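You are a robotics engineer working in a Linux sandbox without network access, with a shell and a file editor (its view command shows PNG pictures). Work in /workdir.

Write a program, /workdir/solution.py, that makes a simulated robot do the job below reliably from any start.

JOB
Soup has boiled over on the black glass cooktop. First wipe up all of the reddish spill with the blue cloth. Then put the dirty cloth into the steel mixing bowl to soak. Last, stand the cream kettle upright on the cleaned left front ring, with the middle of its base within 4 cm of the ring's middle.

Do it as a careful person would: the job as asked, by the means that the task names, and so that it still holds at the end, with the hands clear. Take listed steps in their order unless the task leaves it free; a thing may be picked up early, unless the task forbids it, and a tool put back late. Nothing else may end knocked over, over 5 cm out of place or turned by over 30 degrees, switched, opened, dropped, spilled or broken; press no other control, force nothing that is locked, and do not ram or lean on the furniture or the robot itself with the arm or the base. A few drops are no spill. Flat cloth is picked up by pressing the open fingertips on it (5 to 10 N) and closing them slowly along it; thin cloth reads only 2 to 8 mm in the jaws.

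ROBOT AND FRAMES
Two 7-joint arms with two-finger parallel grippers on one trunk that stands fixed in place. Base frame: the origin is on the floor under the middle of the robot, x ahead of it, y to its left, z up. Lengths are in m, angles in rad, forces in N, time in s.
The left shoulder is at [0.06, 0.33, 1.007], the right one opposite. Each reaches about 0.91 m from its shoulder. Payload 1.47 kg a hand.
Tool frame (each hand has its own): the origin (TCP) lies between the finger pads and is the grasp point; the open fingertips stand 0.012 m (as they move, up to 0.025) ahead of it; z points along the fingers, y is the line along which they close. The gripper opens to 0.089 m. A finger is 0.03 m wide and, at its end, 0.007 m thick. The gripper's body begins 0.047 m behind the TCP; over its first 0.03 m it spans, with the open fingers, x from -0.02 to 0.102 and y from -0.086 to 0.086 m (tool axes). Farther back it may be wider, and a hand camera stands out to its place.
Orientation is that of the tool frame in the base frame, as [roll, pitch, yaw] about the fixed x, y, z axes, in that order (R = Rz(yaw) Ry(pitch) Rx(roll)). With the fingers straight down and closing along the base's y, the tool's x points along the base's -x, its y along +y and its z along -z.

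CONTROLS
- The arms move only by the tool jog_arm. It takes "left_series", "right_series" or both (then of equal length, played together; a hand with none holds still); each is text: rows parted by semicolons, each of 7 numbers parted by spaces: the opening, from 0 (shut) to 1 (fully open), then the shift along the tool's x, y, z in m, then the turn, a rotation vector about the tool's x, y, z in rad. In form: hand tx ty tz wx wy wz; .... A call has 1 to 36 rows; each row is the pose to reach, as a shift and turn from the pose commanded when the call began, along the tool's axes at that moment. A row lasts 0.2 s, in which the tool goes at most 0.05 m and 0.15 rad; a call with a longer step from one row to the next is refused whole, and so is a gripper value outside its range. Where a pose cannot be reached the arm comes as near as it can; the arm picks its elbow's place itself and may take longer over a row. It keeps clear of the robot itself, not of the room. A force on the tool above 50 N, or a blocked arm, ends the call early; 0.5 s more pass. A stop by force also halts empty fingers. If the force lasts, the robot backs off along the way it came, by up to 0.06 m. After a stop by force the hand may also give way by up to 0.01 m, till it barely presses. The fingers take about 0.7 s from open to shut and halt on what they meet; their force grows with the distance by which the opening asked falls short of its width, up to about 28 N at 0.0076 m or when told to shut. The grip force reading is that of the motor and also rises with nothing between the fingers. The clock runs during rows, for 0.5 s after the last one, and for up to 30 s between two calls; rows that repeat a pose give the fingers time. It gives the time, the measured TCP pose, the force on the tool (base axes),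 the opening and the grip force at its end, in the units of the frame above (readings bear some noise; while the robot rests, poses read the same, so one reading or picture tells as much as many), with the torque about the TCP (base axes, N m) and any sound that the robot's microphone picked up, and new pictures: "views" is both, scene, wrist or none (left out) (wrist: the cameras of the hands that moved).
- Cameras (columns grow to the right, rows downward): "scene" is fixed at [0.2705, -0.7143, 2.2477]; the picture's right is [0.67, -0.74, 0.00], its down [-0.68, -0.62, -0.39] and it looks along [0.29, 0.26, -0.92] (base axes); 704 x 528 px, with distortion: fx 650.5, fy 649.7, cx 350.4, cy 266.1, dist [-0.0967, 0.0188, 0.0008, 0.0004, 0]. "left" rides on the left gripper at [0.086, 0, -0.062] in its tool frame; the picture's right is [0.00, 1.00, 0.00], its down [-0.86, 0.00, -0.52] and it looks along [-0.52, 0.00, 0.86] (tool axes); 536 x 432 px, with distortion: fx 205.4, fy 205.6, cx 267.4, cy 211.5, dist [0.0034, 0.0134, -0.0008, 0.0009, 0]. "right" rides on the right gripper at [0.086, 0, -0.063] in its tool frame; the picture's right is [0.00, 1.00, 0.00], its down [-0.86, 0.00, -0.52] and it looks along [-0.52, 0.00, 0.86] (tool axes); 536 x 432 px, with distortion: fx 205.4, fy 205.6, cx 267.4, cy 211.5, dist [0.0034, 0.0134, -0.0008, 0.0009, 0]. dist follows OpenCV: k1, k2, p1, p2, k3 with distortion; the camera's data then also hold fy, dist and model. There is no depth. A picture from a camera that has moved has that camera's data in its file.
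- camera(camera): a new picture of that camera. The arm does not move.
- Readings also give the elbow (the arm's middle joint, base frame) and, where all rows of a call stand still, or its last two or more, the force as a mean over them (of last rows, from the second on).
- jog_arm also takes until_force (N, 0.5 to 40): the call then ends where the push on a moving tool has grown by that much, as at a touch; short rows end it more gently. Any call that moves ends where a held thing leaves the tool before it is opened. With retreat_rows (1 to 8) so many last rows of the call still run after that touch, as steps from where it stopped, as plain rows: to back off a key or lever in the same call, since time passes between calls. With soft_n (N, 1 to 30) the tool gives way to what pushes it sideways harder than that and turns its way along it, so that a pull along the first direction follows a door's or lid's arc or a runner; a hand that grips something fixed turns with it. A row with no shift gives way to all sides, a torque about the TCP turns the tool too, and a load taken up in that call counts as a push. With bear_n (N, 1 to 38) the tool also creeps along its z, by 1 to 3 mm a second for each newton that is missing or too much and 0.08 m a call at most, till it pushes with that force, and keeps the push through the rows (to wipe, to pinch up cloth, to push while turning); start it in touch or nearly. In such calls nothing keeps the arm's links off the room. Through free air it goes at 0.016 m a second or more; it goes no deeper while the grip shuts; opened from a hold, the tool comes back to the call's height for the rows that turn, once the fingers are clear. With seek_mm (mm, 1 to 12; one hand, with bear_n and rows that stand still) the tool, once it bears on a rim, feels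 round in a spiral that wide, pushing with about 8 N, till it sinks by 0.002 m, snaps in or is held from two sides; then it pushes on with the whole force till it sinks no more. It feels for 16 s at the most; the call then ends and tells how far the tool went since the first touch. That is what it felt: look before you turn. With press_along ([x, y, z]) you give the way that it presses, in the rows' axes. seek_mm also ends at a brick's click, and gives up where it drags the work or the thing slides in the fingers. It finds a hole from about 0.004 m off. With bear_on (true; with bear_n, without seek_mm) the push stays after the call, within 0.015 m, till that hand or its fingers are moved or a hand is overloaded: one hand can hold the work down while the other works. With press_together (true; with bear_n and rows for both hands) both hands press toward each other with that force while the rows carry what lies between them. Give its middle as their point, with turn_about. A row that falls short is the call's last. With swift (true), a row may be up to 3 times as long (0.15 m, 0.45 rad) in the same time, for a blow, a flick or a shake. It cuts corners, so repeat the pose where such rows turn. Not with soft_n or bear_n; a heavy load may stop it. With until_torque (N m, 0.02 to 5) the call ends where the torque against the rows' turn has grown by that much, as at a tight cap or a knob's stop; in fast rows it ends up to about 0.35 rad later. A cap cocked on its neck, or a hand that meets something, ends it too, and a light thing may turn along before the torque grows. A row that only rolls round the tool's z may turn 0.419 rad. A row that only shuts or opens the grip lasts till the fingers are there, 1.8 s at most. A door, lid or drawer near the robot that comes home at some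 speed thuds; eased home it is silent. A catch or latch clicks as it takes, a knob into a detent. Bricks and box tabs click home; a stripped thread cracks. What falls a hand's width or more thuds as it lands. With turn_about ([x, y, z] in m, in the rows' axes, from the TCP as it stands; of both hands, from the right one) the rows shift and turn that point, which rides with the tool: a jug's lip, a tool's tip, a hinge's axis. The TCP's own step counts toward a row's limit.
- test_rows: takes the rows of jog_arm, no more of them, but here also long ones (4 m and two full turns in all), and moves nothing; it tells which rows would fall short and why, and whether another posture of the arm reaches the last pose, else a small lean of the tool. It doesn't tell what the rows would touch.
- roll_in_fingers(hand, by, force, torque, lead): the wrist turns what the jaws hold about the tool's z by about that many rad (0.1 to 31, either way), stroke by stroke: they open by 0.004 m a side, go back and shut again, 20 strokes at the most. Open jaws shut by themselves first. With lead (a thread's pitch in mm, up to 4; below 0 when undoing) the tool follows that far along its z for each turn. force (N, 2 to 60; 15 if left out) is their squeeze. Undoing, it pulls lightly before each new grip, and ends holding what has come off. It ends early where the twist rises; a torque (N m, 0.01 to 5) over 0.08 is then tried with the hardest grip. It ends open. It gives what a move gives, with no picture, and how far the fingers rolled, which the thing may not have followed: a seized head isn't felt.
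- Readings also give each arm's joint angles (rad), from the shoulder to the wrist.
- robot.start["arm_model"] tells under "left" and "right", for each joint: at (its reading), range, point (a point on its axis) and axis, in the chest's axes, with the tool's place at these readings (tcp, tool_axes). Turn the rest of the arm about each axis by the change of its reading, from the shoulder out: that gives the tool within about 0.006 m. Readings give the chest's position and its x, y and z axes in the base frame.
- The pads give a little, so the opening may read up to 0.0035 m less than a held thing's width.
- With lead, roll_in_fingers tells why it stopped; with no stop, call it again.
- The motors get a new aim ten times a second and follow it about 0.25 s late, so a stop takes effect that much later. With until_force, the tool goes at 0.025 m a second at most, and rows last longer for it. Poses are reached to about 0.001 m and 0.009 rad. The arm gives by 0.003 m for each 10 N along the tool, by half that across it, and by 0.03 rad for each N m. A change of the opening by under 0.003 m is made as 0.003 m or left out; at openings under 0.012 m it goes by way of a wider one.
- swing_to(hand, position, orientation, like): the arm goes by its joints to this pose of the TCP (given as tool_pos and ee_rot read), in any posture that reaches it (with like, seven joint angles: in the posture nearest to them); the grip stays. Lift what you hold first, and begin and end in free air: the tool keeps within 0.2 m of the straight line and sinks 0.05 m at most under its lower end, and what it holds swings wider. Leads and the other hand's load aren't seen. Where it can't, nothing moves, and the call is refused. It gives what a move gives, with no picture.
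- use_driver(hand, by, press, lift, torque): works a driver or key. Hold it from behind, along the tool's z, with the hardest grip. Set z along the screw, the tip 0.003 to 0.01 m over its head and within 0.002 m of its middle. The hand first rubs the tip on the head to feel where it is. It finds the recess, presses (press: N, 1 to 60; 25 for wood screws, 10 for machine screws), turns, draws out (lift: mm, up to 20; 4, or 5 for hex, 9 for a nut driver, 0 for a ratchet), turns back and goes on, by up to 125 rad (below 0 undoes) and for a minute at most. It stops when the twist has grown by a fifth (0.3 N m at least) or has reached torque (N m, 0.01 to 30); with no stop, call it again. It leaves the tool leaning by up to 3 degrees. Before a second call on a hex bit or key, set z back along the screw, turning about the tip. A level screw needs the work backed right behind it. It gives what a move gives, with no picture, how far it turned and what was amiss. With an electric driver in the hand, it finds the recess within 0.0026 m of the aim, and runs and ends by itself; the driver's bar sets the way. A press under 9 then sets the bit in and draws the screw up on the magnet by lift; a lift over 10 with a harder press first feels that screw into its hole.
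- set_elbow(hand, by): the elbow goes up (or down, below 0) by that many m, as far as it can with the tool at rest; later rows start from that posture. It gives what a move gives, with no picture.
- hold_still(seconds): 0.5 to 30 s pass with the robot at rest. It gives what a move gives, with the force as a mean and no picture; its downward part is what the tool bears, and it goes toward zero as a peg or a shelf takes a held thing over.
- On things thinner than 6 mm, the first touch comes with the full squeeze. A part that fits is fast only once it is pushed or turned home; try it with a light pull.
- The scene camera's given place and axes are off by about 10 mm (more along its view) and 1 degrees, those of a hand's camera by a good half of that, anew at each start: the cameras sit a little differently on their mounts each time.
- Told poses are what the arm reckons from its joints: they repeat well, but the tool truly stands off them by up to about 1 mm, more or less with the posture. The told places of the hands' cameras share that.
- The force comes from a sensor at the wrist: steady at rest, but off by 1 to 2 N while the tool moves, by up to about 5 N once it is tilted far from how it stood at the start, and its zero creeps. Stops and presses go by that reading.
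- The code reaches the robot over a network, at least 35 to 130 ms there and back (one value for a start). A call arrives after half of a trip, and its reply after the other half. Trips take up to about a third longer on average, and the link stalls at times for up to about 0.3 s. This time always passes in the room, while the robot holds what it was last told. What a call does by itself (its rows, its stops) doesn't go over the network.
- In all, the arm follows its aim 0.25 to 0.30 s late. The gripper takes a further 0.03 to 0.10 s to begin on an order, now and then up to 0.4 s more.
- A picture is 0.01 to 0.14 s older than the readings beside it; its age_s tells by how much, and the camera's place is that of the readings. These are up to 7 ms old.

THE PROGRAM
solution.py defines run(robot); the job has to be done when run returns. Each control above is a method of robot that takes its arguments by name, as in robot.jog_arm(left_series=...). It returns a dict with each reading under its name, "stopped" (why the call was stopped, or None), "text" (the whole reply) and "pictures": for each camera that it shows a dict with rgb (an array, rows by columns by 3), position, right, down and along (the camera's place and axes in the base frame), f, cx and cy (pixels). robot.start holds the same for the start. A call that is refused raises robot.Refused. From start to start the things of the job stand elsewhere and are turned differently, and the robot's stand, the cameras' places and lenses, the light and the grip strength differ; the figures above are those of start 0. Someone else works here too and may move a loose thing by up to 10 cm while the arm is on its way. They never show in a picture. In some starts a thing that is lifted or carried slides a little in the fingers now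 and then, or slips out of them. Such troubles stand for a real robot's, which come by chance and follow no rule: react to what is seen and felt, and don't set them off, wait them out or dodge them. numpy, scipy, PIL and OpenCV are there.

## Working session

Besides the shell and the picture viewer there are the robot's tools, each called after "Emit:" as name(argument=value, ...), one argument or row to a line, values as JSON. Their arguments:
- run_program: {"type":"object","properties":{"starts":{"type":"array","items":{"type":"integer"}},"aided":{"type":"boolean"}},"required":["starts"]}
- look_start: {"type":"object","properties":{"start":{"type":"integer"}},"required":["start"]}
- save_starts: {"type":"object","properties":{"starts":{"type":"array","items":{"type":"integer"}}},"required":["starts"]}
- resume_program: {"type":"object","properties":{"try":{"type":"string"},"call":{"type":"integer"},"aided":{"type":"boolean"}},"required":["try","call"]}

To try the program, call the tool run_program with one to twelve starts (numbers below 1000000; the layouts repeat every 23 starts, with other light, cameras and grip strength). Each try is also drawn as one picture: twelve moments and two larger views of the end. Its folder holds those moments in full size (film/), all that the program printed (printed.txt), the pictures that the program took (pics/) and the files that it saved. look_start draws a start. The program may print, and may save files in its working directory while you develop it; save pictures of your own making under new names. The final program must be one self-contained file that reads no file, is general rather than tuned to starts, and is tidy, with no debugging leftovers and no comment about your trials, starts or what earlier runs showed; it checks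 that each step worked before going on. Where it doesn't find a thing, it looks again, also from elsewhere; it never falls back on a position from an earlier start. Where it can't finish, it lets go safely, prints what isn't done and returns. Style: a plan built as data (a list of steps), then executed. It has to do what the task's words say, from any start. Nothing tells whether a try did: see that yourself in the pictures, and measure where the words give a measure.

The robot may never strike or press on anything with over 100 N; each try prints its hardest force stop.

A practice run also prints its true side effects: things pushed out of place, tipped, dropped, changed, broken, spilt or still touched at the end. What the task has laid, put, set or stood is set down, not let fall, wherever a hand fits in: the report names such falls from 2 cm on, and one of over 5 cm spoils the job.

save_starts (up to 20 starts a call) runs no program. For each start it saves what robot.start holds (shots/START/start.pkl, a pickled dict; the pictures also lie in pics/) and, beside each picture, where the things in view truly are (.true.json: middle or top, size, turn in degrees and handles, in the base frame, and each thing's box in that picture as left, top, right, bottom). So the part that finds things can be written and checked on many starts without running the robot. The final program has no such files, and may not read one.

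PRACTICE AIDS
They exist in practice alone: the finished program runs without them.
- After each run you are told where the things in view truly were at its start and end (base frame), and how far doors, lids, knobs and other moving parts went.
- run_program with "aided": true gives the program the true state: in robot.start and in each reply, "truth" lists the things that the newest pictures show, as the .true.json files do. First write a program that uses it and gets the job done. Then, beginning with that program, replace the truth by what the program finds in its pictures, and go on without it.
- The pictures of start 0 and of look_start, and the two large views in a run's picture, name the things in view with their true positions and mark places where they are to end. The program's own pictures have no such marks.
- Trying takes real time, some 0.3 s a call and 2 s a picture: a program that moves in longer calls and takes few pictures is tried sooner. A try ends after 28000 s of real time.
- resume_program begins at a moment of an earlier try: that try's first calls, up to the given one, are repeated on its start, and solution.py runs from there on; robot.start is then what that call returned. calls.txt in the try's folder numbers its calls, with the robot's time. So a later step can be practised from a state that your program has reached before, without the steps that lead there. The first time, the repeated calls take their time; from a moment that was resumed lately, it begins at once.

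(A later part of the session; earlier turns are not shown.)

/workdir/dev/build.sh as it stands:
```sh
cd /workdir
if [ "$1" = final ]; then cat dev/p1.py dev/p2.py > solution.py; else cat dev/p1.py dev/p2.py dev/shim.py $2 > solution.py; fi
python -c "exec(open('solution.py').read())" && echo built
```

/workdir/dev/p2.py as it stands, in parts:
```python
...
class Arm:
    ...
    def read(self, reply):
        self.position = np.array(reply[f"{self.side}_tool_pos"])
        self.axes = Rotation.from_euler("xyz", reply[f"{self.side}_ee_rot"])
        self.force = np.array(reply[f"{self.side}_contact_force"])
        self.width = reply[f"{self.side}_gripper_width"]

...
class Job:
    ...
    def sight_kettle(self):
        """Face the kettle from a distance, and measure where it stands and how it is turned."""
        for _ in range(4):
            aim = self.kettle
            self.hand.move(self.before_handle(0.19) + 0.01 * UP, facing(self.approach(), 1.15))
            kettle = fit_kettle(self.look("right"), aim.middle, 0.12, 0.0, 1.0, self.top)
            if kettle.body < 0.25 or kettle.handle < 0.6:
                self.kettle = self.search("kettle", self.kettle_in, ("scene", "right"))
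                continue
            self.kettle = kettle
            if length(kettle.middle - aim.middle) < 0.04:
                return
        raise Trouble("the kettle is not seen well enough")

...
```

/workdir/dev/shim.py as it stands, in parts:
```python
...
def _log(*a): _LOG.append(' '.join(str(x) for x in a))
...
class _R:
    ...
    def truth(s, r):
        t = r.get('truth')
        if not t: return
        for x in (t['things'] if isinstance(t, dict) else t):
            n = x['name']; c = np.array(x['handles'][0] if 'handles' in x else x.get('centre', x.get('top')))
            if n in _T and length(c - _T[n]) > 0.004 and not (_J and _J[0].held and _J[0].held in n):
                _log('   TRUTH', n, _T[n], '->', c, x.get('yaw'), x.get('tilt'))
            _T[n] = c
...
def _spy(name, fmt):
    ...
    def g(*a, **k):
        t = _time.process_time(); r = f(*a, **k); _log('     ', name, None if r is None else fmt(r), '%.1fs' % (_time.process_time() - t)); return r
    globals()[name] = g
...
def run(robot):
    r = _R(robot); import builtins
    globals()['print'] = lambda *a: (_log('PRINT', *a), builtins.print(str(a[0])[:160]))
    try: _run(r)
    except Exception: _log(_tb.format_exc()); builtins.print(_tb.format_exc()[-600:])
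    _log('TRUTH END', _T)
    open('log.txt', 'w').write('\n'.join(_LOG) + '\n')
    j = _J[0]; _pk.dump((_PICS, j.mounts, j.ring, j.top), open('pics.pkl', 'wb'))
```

Emit:
run_program(
  starts=[100,101,102,103],
  aided=true,
)

```text
start 100: the program ran to its end; ended at 214 s after 98 calls; force stops 0; side effects: none; picture: runs/010_start100/film.png
truly, at the start (base frame, m): blue microfiber cloth middle [0.752, -0.169, 0.921], its own corners [[0.687, -0.343, 0.918], [0.7, -0.342, 0.925], [0.656, -0.023, 0.924], [0.654, -0.022, 0.918]], 52% lying open; steel mixing bowl middle [0.515, -0.471, 0.965], turned 95.0 degrees; stovetop kettle middle [0.76, -0.508, 1.05], turned -90.0 degrees; left front ring top [0.536, -0.161, 0.915], turned -90.0 degrees
truly, at the end (base frame, m): blue microfiber cloth middle [0.52, -0.468, 0.953], its own corners [[0.457, -0.504, 0.943], [0.472, -0.518, 0.939], [0.437, -0.449, 0.958], [0.45, -0.464, 0.942]], 16% lying open; steel mixing bowl middle [0.515, -0.471, 0.965], turned 95.0 degrees; stovetop kettle middle [0.538, -0.179, 1.05], turned -84.0 degrees; left front ring top [0.536, -0.161, 0.915], turned -90.0 degrees; kettle lid middle [0.536, -0.161, 1.062], turned -84.0 degrees; kettle whistle cap middle [0.548, -0.284, 1.045], turned to -0.0 degrees (shut 0.0, open 70.0); power boost button middle [0.924, 0.01, 1.082], slid to -0.0 (shut 0.0, open 0.003); white scrub sponge middle [0.582, 0.45, 0.914]; left front knob middle [0.928, -0.019, 1.127], turned to 0.0 degrees (shut 0.0, open 300.0); cooktop spray trigger middle [0.869, 0.388, 1.111], turned to -0.0 degrees (shut 0.0, open 24.0); cooktop spray bottle middle [0.874, 0.346, 1.022], turned -84.0 degrees
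truly, parts that move: power boost button slides from 0 (shut) to 3 (open) mm: -0 at the start, -0 to -0 on the way, -0 at the end; left front knob turns from 0 (shut) to 300 (open) degrees: 0 at the start, 0 to 0 on the way, 0 at the end; cooktop spray trigger turns from 0 (shut) to 24 (open) degrees: -0 at the start, -0 to -0 on the way, -0 at the end; oven heat knob turns from 0 (shut) to 300 (open) degrees: 0 at the start, 0 to 0 on the way, 0 at the end; left rear knob turns from 0 (shut) to 300 (open) degrees: 0 at the start, 0 to 0 on the way, 0 at the end; panel lock key slides from 0 (shut) to 2 (open) mm: -0 at the start, -0 to -0 on the way, -0 at the end; clear key slides from 0 (shut) to 2 (open) mm: -0 at the start, -0 to -0 on the way, -0 at the end; bake key slides from 0 (shut) to 2 (open) mm: -0 at the start, -0 to -0 on the way, -0 at the end
The job is done.

start 101: the program ran to its end; ended at 215 s after 98 calls; force stops 0; side effects: none; picture: runs/010_start101/film.png
truly, at the start (base frame, m): blue microfiber cloth middle [0.752, -0.119, 0.921], its own corners [[0.687, -0.293, 0.918], [0.7, -0.292, 0.925], [0.656, 0.027, 0.924], [0.654, 0.028, 0.918]], 52% lying open; steel mixing bowl middle [0.485, -0.457, 0.965], turned -117.0 degrees; stovetop kettle middle [0.76, -0.458, 1.05], turned -90.0 degrees; left front ring top [0.536, -0.111, 0.915], turned -90.0 degrees
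truly, at the end (base frame, m): blue microfiber cloth middle [0.481, -0.449, 0.955], its own corners [[0.421, -0.504, 0.956], [0.428, -0.515, 0.964], [0.398, -0.455, 0.97], [0.414, -0.438, 0.949]], 15% lying open; steel mixing bowl middle [0.485, -0.457, 0.965], turned -117.0 degrees; stovetop kettle middle [0.539, -0.129, 1.05], turned -83.0 degrees; left front ring top [0.536, -0.111, 0.915], turned -90.0 degrees; kettle lid middle [0.537, -0.111, 1.062], turned -83.0 degrees; kettle whistle cap middle [0.551, -0.233, 1.045], turned to -0.0 degrees (shut 0.0, open 70.0); power boost button middle [0.924, 0.06, 1.082], slid to -0.0 (shut 0.0, open 0.003); left front knob middle [0.928, 0.031, 1.127], turned to 0.0 degrees (shut 0.0, open 300.0); left rear knob middle [0.927, -0.044, 1.127], turned to 0.0 degrees (shut 0.0, open 300.0); white scrub sponge middle [0.582, 0.5, 0.914]
truly, parts that move: power boost button slides from 0 (shut) to 3 (open) mm: -0 at the start, -0 to -0 on the way, -0 at the end; left front knob turns from 0 (shut) to 300 (open) degrees: 0 at the start, 0 to 0 on the way, 0 at the end; left rear knob turns from 0 (shut) to 300 (open) degrees: 0 at the start, 0 to 0 on the way, 0 at the end; oven heat knob turns from 0 (shut) to 300 (open) degrees: 0 at the start, 0 to 0 on the way, 0 at the end; panel lock key slides from 0 (shut) to 2 (open) mm: -0 at the start, -0 to -0 on the way, -0 at the end; clear key slides from 0 (shut) to 2 (open) mm: -0 at the start, -0 to -0 on the way, -0 at the end; bake key slides from 0 (shut) to 2 (open) mm: -0 at the start, -0 to -0 on the way, -0 at the end; oven light key slides from 0 (shut) to 2 (open) mm: -0 at the start, -0 to -0 on the way, -0 at the end
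The job is done.

start 102: the program ran to its end; ended at 211 s after 98 calls; force stops 0; side effects: none; picture: runs/010_start102/film.png
truly, at the start (base frame, m): blue microfiber cloth middle [0.802, -0.119, 0.921], its own corners [[0.737, -0.293, 0.918], [0.75, -0.292, 0.925], [0.706, 0.027, 0.924], [0.704, 0.028, 0.918]], 52% lying open; steel mixing bowl middle [0.544, -0.528, 0.965], turned 100.0 degrees; stovetop kettle middle [0.81, -0.458, 1.05], turned -90.0 degrees; left front ring top [0.586, -0.111, 0.915], turned -90.0 degrees
truly, at the end (base frame, m): blue microfiber cloth middle [0.535, -0.518, 0.955], its own corners [[0.462, -0.549, 0.965], [0.465, -0.55, 0.969], [0.467, -0.486, 0.973], [0.466, -0.511, 0.957]], 16% lying open; steel mixing bowl middle [0.544, -0.528, 0.965], turned 100.0 degrees; stovetop kettle middle [0.587, -0.132, 1.05], turned -84.0 degrees; left front ring top [0.586, -0.111, 0.915], turned -90.0 degrees; kettle lid middle [0.585, -0.114, 1.062], turned -84.0 degrees; kettle whistle cap middle [0.597, -0.237, 1.045], turned to -0.0 degrees (shut 0.0, open 70.0); power boost button middle [0.974, 0.06, 1.082], slid to -0.0 (shut 0.0, open 0.003); left front knob middle [0.978, 0.031, 1.127], turned to 0.0 degrees (shut 0.0, open 300.0); left rear knob middle [0.977, -0.044, 1.127], turned to 0.0 degrees (shut 0.0, open 300.0)
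truly, parts that move: power boost button slides from 0 (shut) to 3 (open) mm: -0 at the start, -0 to -0 on the way, -0 at the end; left front knob turns from 0 (shut) to 300 (open) degrees: 0 at the start, 0 to 0 on the way, 0 at the end; left rear knob turns from 0 (shut) to 300 (open) degrees: 0 at the start, 0 to 0 on the way, 0 at the end; oven heat knob turns from 0 (shut) to 300 (open) degrees: 0 at the start, 0 to 0 on the way, 0 at the end; panel lock key slides from 0 (shut) to 2 (open) mm: -0 at the start, -0 to -0 on the way, -0 at the end; clear key slides from 0 (shut) to 2 (open) mm: -0 at the start, -0 to -0 on the way, -0 at the end; bake key slides from 0 (shut) to 2 (open) mm: -0 at the start, -0 to -0 on the way, -0 at the end; oven light key slides from 0 (shut) to 2 (open) mm: -0 at the start, -0 to -0 on the way, -0 at the end
The job is done.

start 103: the program ran to its end; ended at 215 s after 99 calls; force stops 0; side effects: none; picture: runs/010_start103/film.png
truly, at the start (base frame, m): blue microfiber cloth middle [0.752, -0.169, 0.921], its own corners [[0.687, -0.343, 0.918], [0.7, -0.342, 0.925], [0.656, -0.023, 0.924], [0.654, -0.022, 0.918]], 52% lying open; steel mixing bowl middle [0.504, -0.534, 0.965], turned -88.0 degrees; stovetop kettle middle [0.76, -0.508, 1.05], turned -90.0 degrees; left front ring top [0.536, -0.161, 0.915], turned -90.0 degrees
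truly, at the end (base frame, m): blue microfiber cloth middle [0.507, -0.529, 0.954], its own corners [[0.442, -0.549, 0.939], [0.452, -0.57, 0.938], [0.434, -0.505, 0.953], [0.446, -0.515, 0.938]], 14% lying open; steel mixing bowl middle [0.504, -0.534, 0.965], turned -88.0 degrees; stovetop kettle middle [0.537, -0.182, 1.05], turned -90.0 degrees; left front ring top [0.536, -0.161, 0.915], turned -90.0 degrees; kettle lid middle [0.537, -0.164, 1.062], turned -90.0 degrees; kettle whistle cap middle [0.537, -0.287, 1.045], turned to -0.0 degrees (shut 0.0, open 70.0); power boost button middle [0.924, 0.01, 1.082], slid to -0.0 (shut 0.0, open 0.003); left front knob middle [0.928, -0.019, 1.127], turned to 0.0 degrees (shut 0.0, open 300.0); white scrub sponge middle [0.582, 0.45, 0.914]; left rear knob middle [0.927, -0.094, 1.127], turned to 0.0 degrees (shut 0.0, open 300.0)
truly, parts that move: power boost button slides from 0 (shut) to 3 (open) mm: -0 at the start, -0 to -0 on the way, -0 at the end; left front knob turns from 0 (shut) to 300 (open) degrees: 0 at the start, 0 to 0 on the way, 0 at the end; left rear knob turns from 0 (shut) to 300 (open) degrees: 0 at the start, 0 to 0 on the way, 0 at the end; oven heat knob turns from 0 (shut) to 300 (open) degrees: 0 at the start, 0 to 0 on the way, 0 at the end; panel lock key slides from 0 (shut) to 2 (open) mm: -0 at the start, -0 to -0 on the way, -0 at the end; clear key slides from 0 (shut) to 2 (open) mm: -0 at the start, -0 to -0 on the way, -0 at the end; bake key slides from 0 (shut) to 2 (open) mm: -0 at the start, -0 to -0 on the way, -0 at the end; oven light key slides from 0 (shut) to 2 (open) mm: -0 at the start, -0 to -0 on the way, -0 at the end
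The job is done.
```

```bash
cd /workdir; cat runs/010_start100/log.txt | cut -c1-190
```

```text
      best_circle (array([ 0.521, -0.14 ]), 0.3) 0.0s
      best_circle (array([ 0.523, -0.138]), 0.32) 0.0s
      best_circle (array([ 0.525, -0.138]), 0.34) 0.0s
      best_circle (array([ 0.527, -0.138]), 0.34) 0.0s
      best_circle (array([ 0.531, -0.138]), 0.4) 0.0s
      best_circle (array([ 0.533, -0.138]), 0.55) 0.0s
      best_circle (array([ 0.533, -0.138]), 0.51) 0.0s
      best_circle (array([ 0.537, -0.14 ]), 0.36) 0.0s
      best_circle (array([ 0.539, -0.138]), 0.32) 0.0s
      best_circle (array([ 0.543, -0.138]), 0.3) 0.0s
      best_circle (array([ 0.545, -0.138]), 0.29) 0.0s
1 t5.7 survey>swing [ 0.272 -0.282  1.25 ] f [ 0.  -0.1  0.1] w 0.0888 el [ 0.014 -0.488  1.255] 
2 t9.8 survey>swing [ 0.473 -0.218  1.215] f [-0.3 -0.1  0. ] w 0.0888 el [-0.039 -0.371  1.285] 
3 pic 0 left survey>sight
      best_circle (array([ 0.531, -0.138]), 0.32) 0.0s
      best_circle (array([ 0.533, -0.138]), 0.33) 0.0s
      best_circle (array([ 0.535, -0.136]), 0.4) 0.0s
      best_circle (array([ 0.537, -0.138]), 0.5) 0.0s
      best_circle (array([ 0.539, -0.138]), 0.43) 0.0s
      best_circle (array([ 0.539, -0.142]), 0.29) 0.0s
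      best_circle (array([ 0.545, -0.136]), 0.27) 0.0s
      best_circle (array([ 0.547, -0.138]), 0.25) 0.0s
      best_circle (array([ 0.549, -0.138]), 0.24) 0.0s
      best_circle (array([ 0.551, -0.14 ]), 0.22) 0.0s
      best_circle (array([ 0.551, -0.144]), 0.21) 0.0s
4 pic 1 right survey>sight
      best_circle (array([ 0.523, -0.154]), 0.29) 0.0s
      best_circle (array([ 0.525, -0.154]), 0.32) 0.0s
      best_circle (array([ 0.527, -0.154]), 0.35) 0.0s
      best_circle (array([ 0.529, -0.154]), 0.34) 0.0s
      best_circle (array([ 0.533, -0.154]), 0.4) 0.0s
      best_circle (array([ 0.535, -0.152]), 0.54) 0.0s
      best_circle (array([ 0.535, -0.152]), 0.54) 0.0s
      best_circle (array([ 0.537, -0.152]), 0.39) 0.0s
      best_circle (array([ 0.541, -0.154]), 0.33) 0.0s
      best_circle (array([ 0.543, -0.154]), 0.31) 0.0s
      best_circle (array([ 0.547, -0.154]), 0.29) 0.0s
5 t15.2 survey>move [ 0.533 -0.138  1.095] f [0. 0. 0.] w 0.0888 el [ 0.143 -0.302  1.292] 
6 pic 2 right survey>sight
      best_circle (array([ 0.527, -0.164]), 0.3) 0.0s
      best_circle (array([ 0.529, -0.164]), 0.33) 0.0s
      best_circle (array([ 0.531, -0.162]), 0.35) 0.0s
      best_circle (array([ 0.535, -0.162]), 0.34) 0.0s
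      best_circle (array([ 0.539, -0.162]), 0.41) 0.0s
      best_circle (array([ 0.539, -0.162]), 0.56) 0.0s
      best_circle (array([ 0.541, -0.162]), 0.5) 0.0s
      best_circle (array([ 0.543, -0.164]), 0.36) 0.0s
      best_circle (array([ 0.547, -0.162]), 0.31) 0.0s
      best_circle (array([ 0.549, -0.164]), 0.29) 0.0s
      best_circle (array([ 0.551, -0.164]), 0.28) 0.0s
7 t23.5 survey>move [ 0.533 -0.138  1.095] f [0. 0. 0.] w 0.0888 el [ 0.144 -0.306  1.291] 
8 t24.8 survey>move [ 0.533 -0.138  1.095] f [ 0.  -0.1 -0.1] w 0.0888 el [ 0.145 -0.306  1.291] 
9 pic 3 right survey>sight
      best_circle (array([ 0.517, -0.162]), 0.31) 0.0s
      best_circle (array([ 0.519, -0.162]), 0.33) 0.0s
      best_circle (array([ 0.521, -0.16 ]), 0.35) 0.0s
      best_circle (array([ 0.523, -0.162]), 0.36) 0.0s
      best_circle (array([ 0.527, -0.16 ]), 0.44) 0.0s
      best_circle (array([ 0.529, -0.16 ]), 0.57) 0.0s
      best_circle (array([ 0.529, -0.16 ]), 0.51) 0.0s
      best_circle (array([ 0.533, -0.162]), 0.36) 0.0s
      best_circle (array([ 0.535, -0.16 ]), 0.32) 0.0s
      best_circle (array([ 0.537, -0.16 ]), 0.3) 0.0s
      best_circle (array([ 0.541, -0.16 ]), 0.28) 0.0s
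      calibrate (array([ 0.535, -0.161]), 0.915, array([ 0.   ,  0.001,  0.002, -0.   ,  0.017,  0.001])) 0.1s
10 t30.0 survey>move [ 0.555 -0.162  1.114] f [-0.3  0.1  0.1] w 0.0888 el [ 0.026 -0.304  1.302] 
11 pic 4 scene survey>search
      best_circle (array([ 0.517, -0.471]), 0.79) 0.1s
12 pic 5 scene survey>search
      best_circle (array([ 0.763, -0.487]), 0.62) 0.0s
13 t31.6 take_cloth>grip [ 0.555 -0.162  1.114] f [-0.3  0.2  0.2] w 0.0888 el [ 0.026 -0.304  1.302] 
14 pic 6 scene take_cloth>follow_bowl
      best_circle (array([ 0.517, -0.471]), 0.8) 0.0s
15 pic 7 right take_cloth>search
      find_cloth (array([ 0.75 , -0.172]), 533) 0.0s
16 t34.5 take_cloth>move [ 0.752 -0.171  1.085] f [-0.2  0.1  0.1] w 0.0888 el [ 0.262 -0.308  1.225] 
17 pic 8 right take_cloth>search
      find_cloth (array([ 0.755, -0.174]), 500) 0.0s
18 t36.2 take_cloth>move [ 0.755 -0.173  1.024] f [0.  0.1 0.1] w 0.0888 el [ 0.281 -0.306  1.205] 
19 pic 9 right take_cloth>search
      find_cloth (array([ 0.756, -0.174]), 485) 0.0s
20 t37.7 take_cloth>move [ 0.758 -0.173  0.995] f [-0.1 -0.2  0. ] w 0.0888 el [ 0.3  -0.3   1.18] 
21 t41.4 take_cloth>feel [ 0.759 -0.173  0.936] f [-0.1  0.2  1.9] w 0.0888 el [ 0.301 -0.307  1.18 ] stopped in row 15 (right hand): the force on the tool changed by as much as was asked; t
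22 t42.9 take_cloth>grip [ 0.758 -0.173  0.935] f [-1.2 -0.3  7.3] w 0.0893 el [ 0.301 -0.307  1.181] 
23 t46.5 take_cloth>grip [ 0.758 -0.174  0.947] f [1.2 0.  7.8] w 0.0123 el [ 0.3   -0.306  1.182] 
   TRUTH blue microfiber cloth [ 0.752 -0.17   0.921] -> [ 0.756 -0.171  0.925] None None
24 t48.4 take_cloth>move [ 0.738 -0.174  0.99 ] f [ 0.   0.  -0.3] w 0.012 el [ 0.282 -0.308  1.204] 
25 t51.0 take_cloth>rise>move [ 0.738 -0.175  1.115] f [-0.2  0.1 -0.5] w 0.012 el [ 0.25  -0.307  1.235] 
26 t53.4 take_cloth>show_cloth>move [ 0.595 -0.161  1.125] f [ 0.1 -0.2 -0.4] w 0.012 el [ 0.212 -0.306  1.262] 
27 pic 10 left take_cloth>show_cloth
      find_hanging_cloth (array([ 0.481, -0.161,  0.928]), array([ 0.667, -0.161,  1.117])) 0.0s
28 t55.1 take_cloth>show_cloth>rise>move [ 0.595 -0.161  1.162] f [ 0.1 -0.1 -0.4] w 0.012 el [ 0.224 -0.299  1.254] 
29 t56.2 take_cloth>show_cloth>move [ 0.596 -0.162  1.162] f [ 0.   0.  -0.3] w 0.012 el [ 0.231 -0.298  1.248] 
30 pic 11 left take_cloth>show_cloth
      find_hanging_cloth (array([ 0.482, -0.162,  0.971]), array([ 0.662, -0.162,  1.118])) 0.0s
31 t58.2 wipe>wipe_once>move [ 0.592 -0.083  1.136] f [-0.2 -0.1 -0.3] w 0.012 el [ 0.232 -0.274  1.243] 
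32 t61.0 wipe>wipe_once>move [ 0.593 -0.083  0.995] f [0.1 0.  0.1] w 0.012 el [ 0.222 -0.295  1.254] 
33 t63.1 wipe>wipe_once>feel [ 0.593 -0.082  0.973] f [-0.5 -0.2  3.6] w 0.012 el [ 0.223 -0.295  1.254] stopped in row 7 (right hand): the force on the tool changed by as much as was asked;
34 t68.8 wipe>wipe_once [ 0.536 -0.157  0.965] f [-2.7 -0.3 11. ] w 0.012 el [ 0.148 -0.313  1.291] 
35 t74.2 wipe>wipe_once [ 0.483 -0.23   0.966] f [ 2.7 -0.1  9.6] w 0.012 el [ 0.075 -0.315  1.304] 
36 t77.5 wipe>wipe_once>rise>move [ 0.483 -0.229  1.149] f [ 0.  -0.1 -0.6] w 0.012 el [ 0.082 -0.316  1.304] 
37 t80.8 wipe>inspect>move [ 0.65  -0.276  1.156] f [-0.1 -0.1 -0.2] w 0.0115 el [ 0.149 -0.338  1.291] 
38 pic 12 scene wipe>inspect>follow_bowl
      best_circle (array([ 0.517, -0.473]), 0.65) 0.0s
39 pic 13 right wipe>inspect
      find_smears (69.08, array([ 0.487, -0.221]), array([ 0.593, -0.115])) 0.0s
40 pic 14 left wipe>inspect
      find_smears (2.52, array([ 0.493, -0.191]), array([ 0.523, -0.165])) 0.0s
41 t84.5 wipe>wipe_once>move [ 0.607 -0.085  1.136] f [ 0.  -0.3 -0.5] w 0.0115 el [ 0.221 -0.27   1.25 ] 
42 t87.2 wipe>wipe_once>move [ 0.608 -0.086  0.995] f [ 0.  -0.1  0.1] w 0.0115 el [ 0.226 -0.277  1.248] 
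43 t89.7 wipe>wipe_once>feel [ 0.609 -0.085  0.968] f [-0.2 -0.7  3.4] w 0.0115 el [ 0.228 -0.277  1.247] stopped in row 9 (right hand): the force on the tool changed by as much as was asked
44 t96.0 wipe>wipe_once [ 0.53  -0.163  0.961] f [-2.4 -0.1 11. ] w 0.0115 el [ 0.139 -0.308  1.293] 
45 t102.2 wipe>wipe_once [ 0.474 -0.242  0.962] f [ 2.5 -0.3 10. ] w 0.0115 el [ 0.066 -0.322  1.305] 
46 t105.7 wipe>wipe_once>rise>move [ 0.475 -0.241  1.15 ] f [ 0.1 -0.3 -0.6] w 0.0115 el [ 0.073 -0.322  1.304] 
47 t109.0 wipe>inspect>move [ 0.65  -0.276  1.156] f [-0.2 -0.2 -0.1] w 0.0115 el [ 0.149 -0.333  1.291] 
48 pic 15 scene wipe>inspect>follow_bowl
      best_circle (array([ 0.517, -0.473]), 0.66) 0.0s
49 pic 16 right wipe>inspect
      find_smears 0 0.0s
50 pic 17 left wipe>inspect
      find_smears 0 0.0s
51 t112.7 wipe>wipe_once>move [ 0.607 -0.086  1.135] f [ 0.  -0.2 -0.4] w 0.0115 el [ 0.218 -0.261  1.25 ] 
52 t115.3 wipe>wipe_once>move [ 0.607 -0.085  0.995] f [ 0.1 -0.3  0.2] w 0.0115 el [ 0.221 -0.266  1.249] 
53 t117.7 wipe>wipe_once>feel [ 0.609 -0.086  0.97 ] f [-0.1 -0.5  3.4] w 0.0115 el [ 0.223 -0.265  1.248] stopped in row 9 (right hand): the force on the tool changed by as much as was aske
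54 t124.0 wipe>wipe_once [ 0.529 -0.163  0.962] f [-2.1  0.  10.4] w 0.0115 el [ 0.137 -0.304  1.293] 
55 t130.3 wipe>wipe_once [ 0.475 -0.242  0.962] f [ 3.1 -0.4 10.3] w 0.0115 el [ 0.067 -0.328  1.305] 
56 t133.8 wipe>wipe_once>rise>move [ 0.474 -0.24   1.149] f [ 0.3 -0.5 -0.6] w 0.0115 el [ 0.072 -0.326  1.304] 
57 t137.1 wipe>inspect>move [ 0.65  -0.277  1.156] f [-0.2 -0.2  0.1] w 0.0115 el [ 0.149 -0.33   1.291] 
58 pic 18 scene wipe>inspect>follow_bowl
      best_circle (array([ 0.517, -0.473]), 0.66) 0.0s
59 pic 19 right wipe>inspect
      find_smears 0 0.0s
60 pic 20 left wipe>inspect
      find_smears 0 0.0s
61 t141.1 soak_cloth>show_cloth>move [ 0.594 -0.161  1.156] f [ 0.2 -0.2 -0.7] w 0.0115 el [ 0.216 -0.276  1.255] 
62 pic 21 left soak_cloth>show_cloth
      find_hanging_cloth (array([ 0.489, -0.161,  0.959]), array([ 0.66 , -0.161,  1.118])) 0.0s
63 pic 22 scene soak_cloth>follow_bowl
      best_circle (array([ 0.517, -0.471]), 0.8) 0.0s
64 t143.6 soak_cloth>move [ 0.535 -0.162  1.242] f [ 0.2 -0.3 -0.6] w 0.0115 el [ 0.186 -0.282  1.272] 
65 t147.8 soak_cloth>move [ 0.532 -0.47   1.242] f [ 0.1 -0.1 -0.6] w 0.0115 el [ 0.195 -0.36   1.27 ] 
66 pic 23 right soak_cloth>search
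      best_circle (array([ 0.515, -0.471]), 0.64) 0.0s
67 t150.5 soak_cloth>move [ 0.529 -0.472  1.105] f [ 0.  -0.3 -0.3] w 0.0115 el [ 0.126 -0.346  1.297] 
68 pic 24 right soak_cloth>search
      best_circle (array([ 0.515, -0.471]), 0.62) 0.0s
69 t153.0 soak_cloth>move [ 0.53  -0.471  1.025] f [ 0.  -0.3  0.1] w 0.0115 el [ 0.123 -0.346  1.297] 
70 t155.7 soak_cloth>feel [ 0.53  -0.471  0.986] f [-0.3 -0.7  2.4] w 0.0115 el [ 0.128 -0.346  1.296] 
   TRUTH tealight [ 0.767 -0.845  0.944] -> [ 0.709 -0.876  0.943] -20.0 0
71 t158.4 soak_cloth>grip [ 0.53  -0.471  0.985] f [-0.1 -0.4  0.3] w 0.0619 el [ 0.129 -0.346  1.296] 
   TRUTH tealight [ 0.709 -0.876  0.943] -> [ 0.767 -0.845  0.944] -90.0 0
   TRUTH tealight [ 0.767 -0.845  0.944] -> [ 0.709 -0.876  0.943] -20.0 0
72 t161.1 soak_cloth>rise>move [ 0.53  -0.471  1.115] f [ 0.  -0.3 -0.2] w 0.0624 el [ 0.127 -0.347  1.296] 
73 t162.6 soak_cloth>grip [ 0.53  -0.471  1.115] f [ 0.1 -0.3 -0.2] w 0.0888 el [ 0.127 -0.347  1.296] 
74 t165.1 cloth_soaks>move [ 0.495 -0.471  1.215] f [-0.1 -0.3  0. ] w 0.0888 el [-0.028 -0.345  1.291] 
75 pic 25 right cloth_soaks
      best_circle (array([ 0.515, -0.471]), 0.78) 0.0s
      find_cloth (array([ 0.499, -0.467]), 144) 0.0s
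76 t167.5 take_kettle>sight_kettle>move [ 0.573 -0.487  1.179] f [ 0.  -0.5  0. ] w 0.0888 el [-0.021 -0.4    1.285] 
77 pic 26 right take_kettle>sight_kettle
      fit_kettle (array([ 0.759, -0.491]), array([-0.1  ,  0.57 ,  0.852])) 0.6s
78 t169.6 take_kettle>grip [ 0.573 -0.487  1.179] f [ 0.  -0.4  0.1] w 0.0708 el [-0.021 -0.4    1.285] 
79 t174.5 take_kettle>move [ 0.629 -0.478  1.169] f [ 0.2 -0.7 -0.2] w 0.0708 el [ 0.112 -0.587  1.147] 
80 pic 27 right take_kettle
      fit_kettle (array([ 0.758, -0.49 ]), array([-0.1  ,  0.306,  0.996])) 0.1s
81 t176.5 take_kettle>move [ 0.699 -0.486  1.17 ] f [ 0.1 -1.  -0.1] w 0.0708 el [ 0.165 -0.573  1.144] 
82 pic 28 right take_kettle
      fit_kettle (array([ 0.752, -0.491]), array([-0.1  ,  0.161,  0.967])) 0.1s
83 t180.4 take_kettle>feel [ 0.767 -0.492  1.169] f [ 0.1 -0.8 -0.1] w 0.0708 el [ 0.214 -0.545  1.144] 
84 t181.6 take_kettle>weigh [ 0.767 -0.492  1.169] f [ 0.1 -0.8 -0.1] w 0.0708 el [ 0.214 -0.545  1.144] 
85 t185.2 take_kettle>grip [ 0.767 -0.492  1.168] f [ 0.  -0.5 -0.3] w 0.026 el [ 0.214 -0.545  1.143] 
86 t188.1 take_kettle>move [ 0.767 -0.492  1.187] f [  0.3  -1.  -11.6] w 0.026 el [ 0.211 -0.537  1.158] 
87 t189.2 holds_kettle>weigh [ 0.767 -0.492  1.187] f [  0.3  -0.9 -11.6] w 0.026 el [ 0.211 -0.538  1.157] 
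88 pic 29 scene stand_kettle>follow_bowl
      best_circle (array([ 0.517, -0.473]), 0.34) 0.0s
89 t192.2 stand_kettle>move [ 0.765 -0.355  1.187] f [  0.2  -1.  -11.4] w 0.026 el [ 0.25  -0.502  1.159] 
90 t193.3 stand_kettle>holds_kettle>weigh [ 0.765 -0.355  1.187] f [  0.2  -0.9 -11.3] w 0.026 el [ 0.25  -0.502  1.159] 
91 t198.8 stand_kettle>move [ 0.543 -0.163  1.186] f [  0.1  -0.8 -11.5] w 0.026 el [ 0.182 -0.411  1.266] 
92 t199.9 stand_kettle>holds_kettle>weigh [ 0.543 -0.163  1.186] f [  0.2  -0.9 -11.4] w 0.026 el [ 0.182 -0.411  1.266] 
93 t201.1 stand_kettle>release_kettle>holds_kettle>weigh [ 0.543 -0.163  1.186] f [  0.3  -0.8 -11.4] w 0.026 el [ 0.182 -0.411  1.266] 
94 t203.4 stand_kettle>release_kettle>feel [ 0.543 -0.161  1.169] f [ 0.2 -0.8 -9.4] w 0.026 el [ 0.185 -0.406  1.266] stopped in row 8 (right hand): the force on the tool changed by as much
95 t206.5 stand_kettle>release_kettle>grip [ 0.543 -0.162  1.169] f [ 0.3 -0.8  0.2] w 0.0664 el [ 0.184 -0.406  1.267] 
96 t208.8 stand_kettle>release_kettle>move [ 0.432 -0.163  1.17 ] f [ 0.6 -0.9 -0.1] w 0.0664 el [ 0.124 -0.414  1.286] 
97 t213.7 kettle_stands>sight_kettle>move [ 0.345 -0.162  1.179] f [ 0.3 -0.4  0.2] w 0.0664 el [ 0.094 -0.438  1.282] 
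98 pic 30 right kettle_stands>sight_kettle
      fit_kettle (array([ 0.535, -0.162]), array([0.18 , 0.829, 0.672])) 0.5s
PRINT The job is done.
TRUTH END {'blue microfiber cloth': array([ 0.52 , -0.468,  0.953]), 'steel mixing bowl': array([ 0.515, -0.471,  0.965]), 'stovetop kettle': array([ 0.536, -0.161,  1.17 ]), 'left front rin
```

View /workdir/runs/010_start100/film.png

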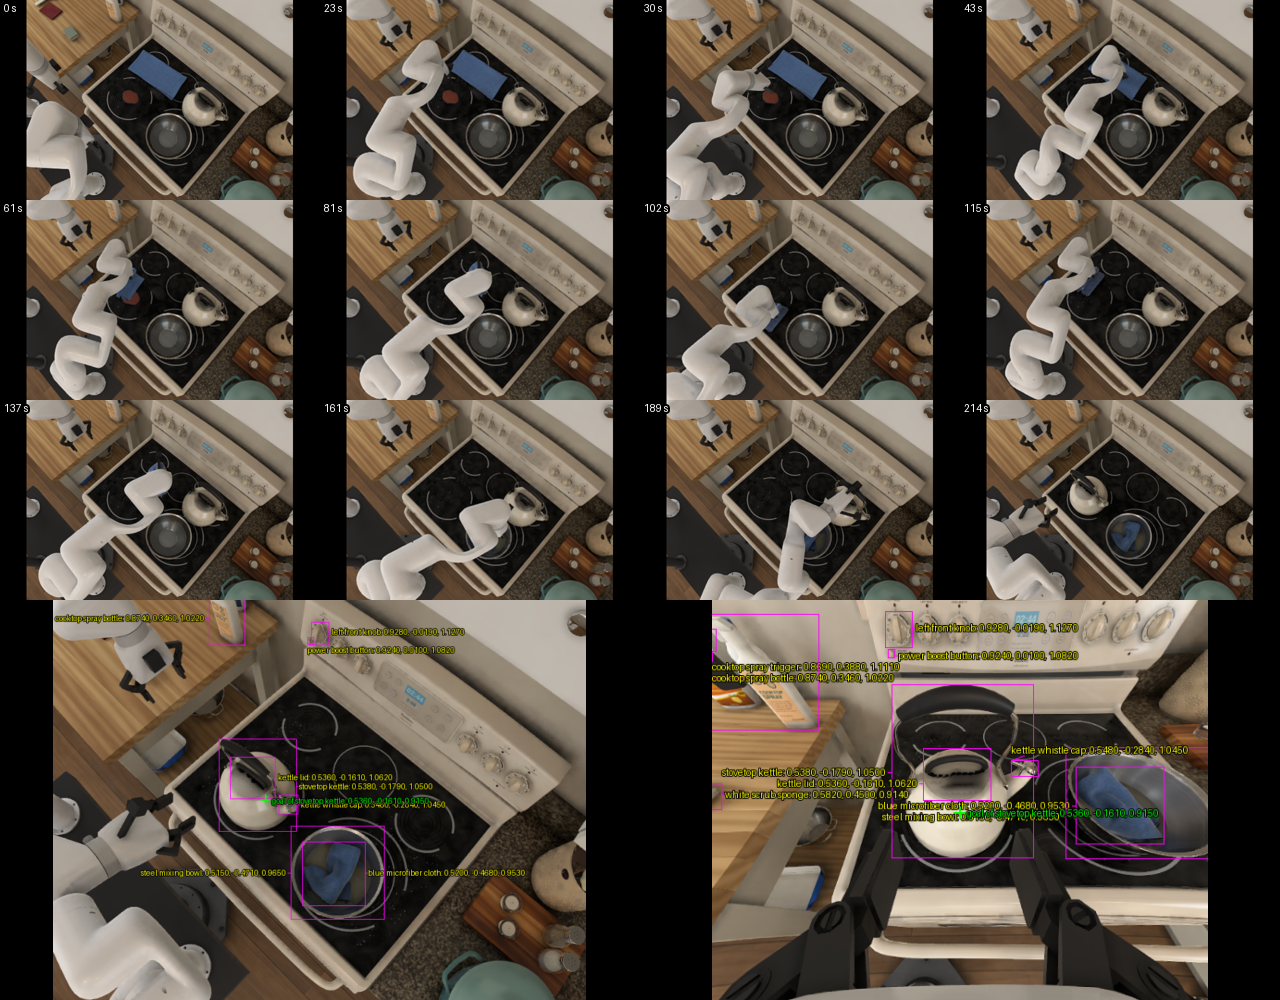

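```bash
cd /workdir; python - <<'E'
s=open('dev/shim.py').read()
s=s.replace("_log('     ', name, None if r is None else fmt(r), '%.1fs' % (_time.process_time() - t)); return r","(name == 'best_circle' and len(a) > 5 and a[5].__name__ == 'line') or _log('     ', name, None if r is None else fmt(r)); return r")
s=s.replace("if n in _T and length","if n.split()[-1] in ('cloth', 'bowl', 'kettle') and n in _T and length")
s=s.replace("_log('TRUTH END', _T)","_log('END', {k: v for k, v in _T.items() if k.split()[-1] in ('cloth', 'bowl', 'kettle', 'ring')})")
open('dev/shim.py','w').write(s)
s=open('dev/p2.py').read()
s=s.replace("if kettle.body < 0.25 or kettle.handle < 0.6:","if 2 * kettle.body + kettle.handle < 1.4:")
open('dev/p2.py','w').write(s)
E
sh dev/build.sh dev; grep -h -A1 "sight_kettle$" runs/010*/log.txt | grep fit
```

```text
built
      fit_kettle (array([ 0.759, -0.491]), array([-0.1  ,  0.57 ,  0.852])) 0.6s
      fit_kettle (array([ 0.535, -0.162]), array([0.18 , 0.829, 0.672])) 0.5s
      fit_kettle (array([ 0.76 , -0.439]), array([-0.11 ,  0.595,  0.883])) 0.6s
      fit_kettle (array([ 0.537, -0.109]), array([0.14 , 0.829, 0.678])) 0.5s
      fit_kettle (array([ 0.809, -0.44 ]), array([-0.1  ,  0.588,  0.885])) 0.5s
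      fit_kettle (array([ 0.584, -0.113]), array([0.09 , 0.814, 0.699])) 0.5s
      fit_kettle (array([ 0.758, -0.49 ]), array([0.   , 0.571, 0.872])) 0.6s
      fit_kettle (array([ 0.537, -0.163]), array([-0.05 ,  0.786,  0.782])) 0.6s
```

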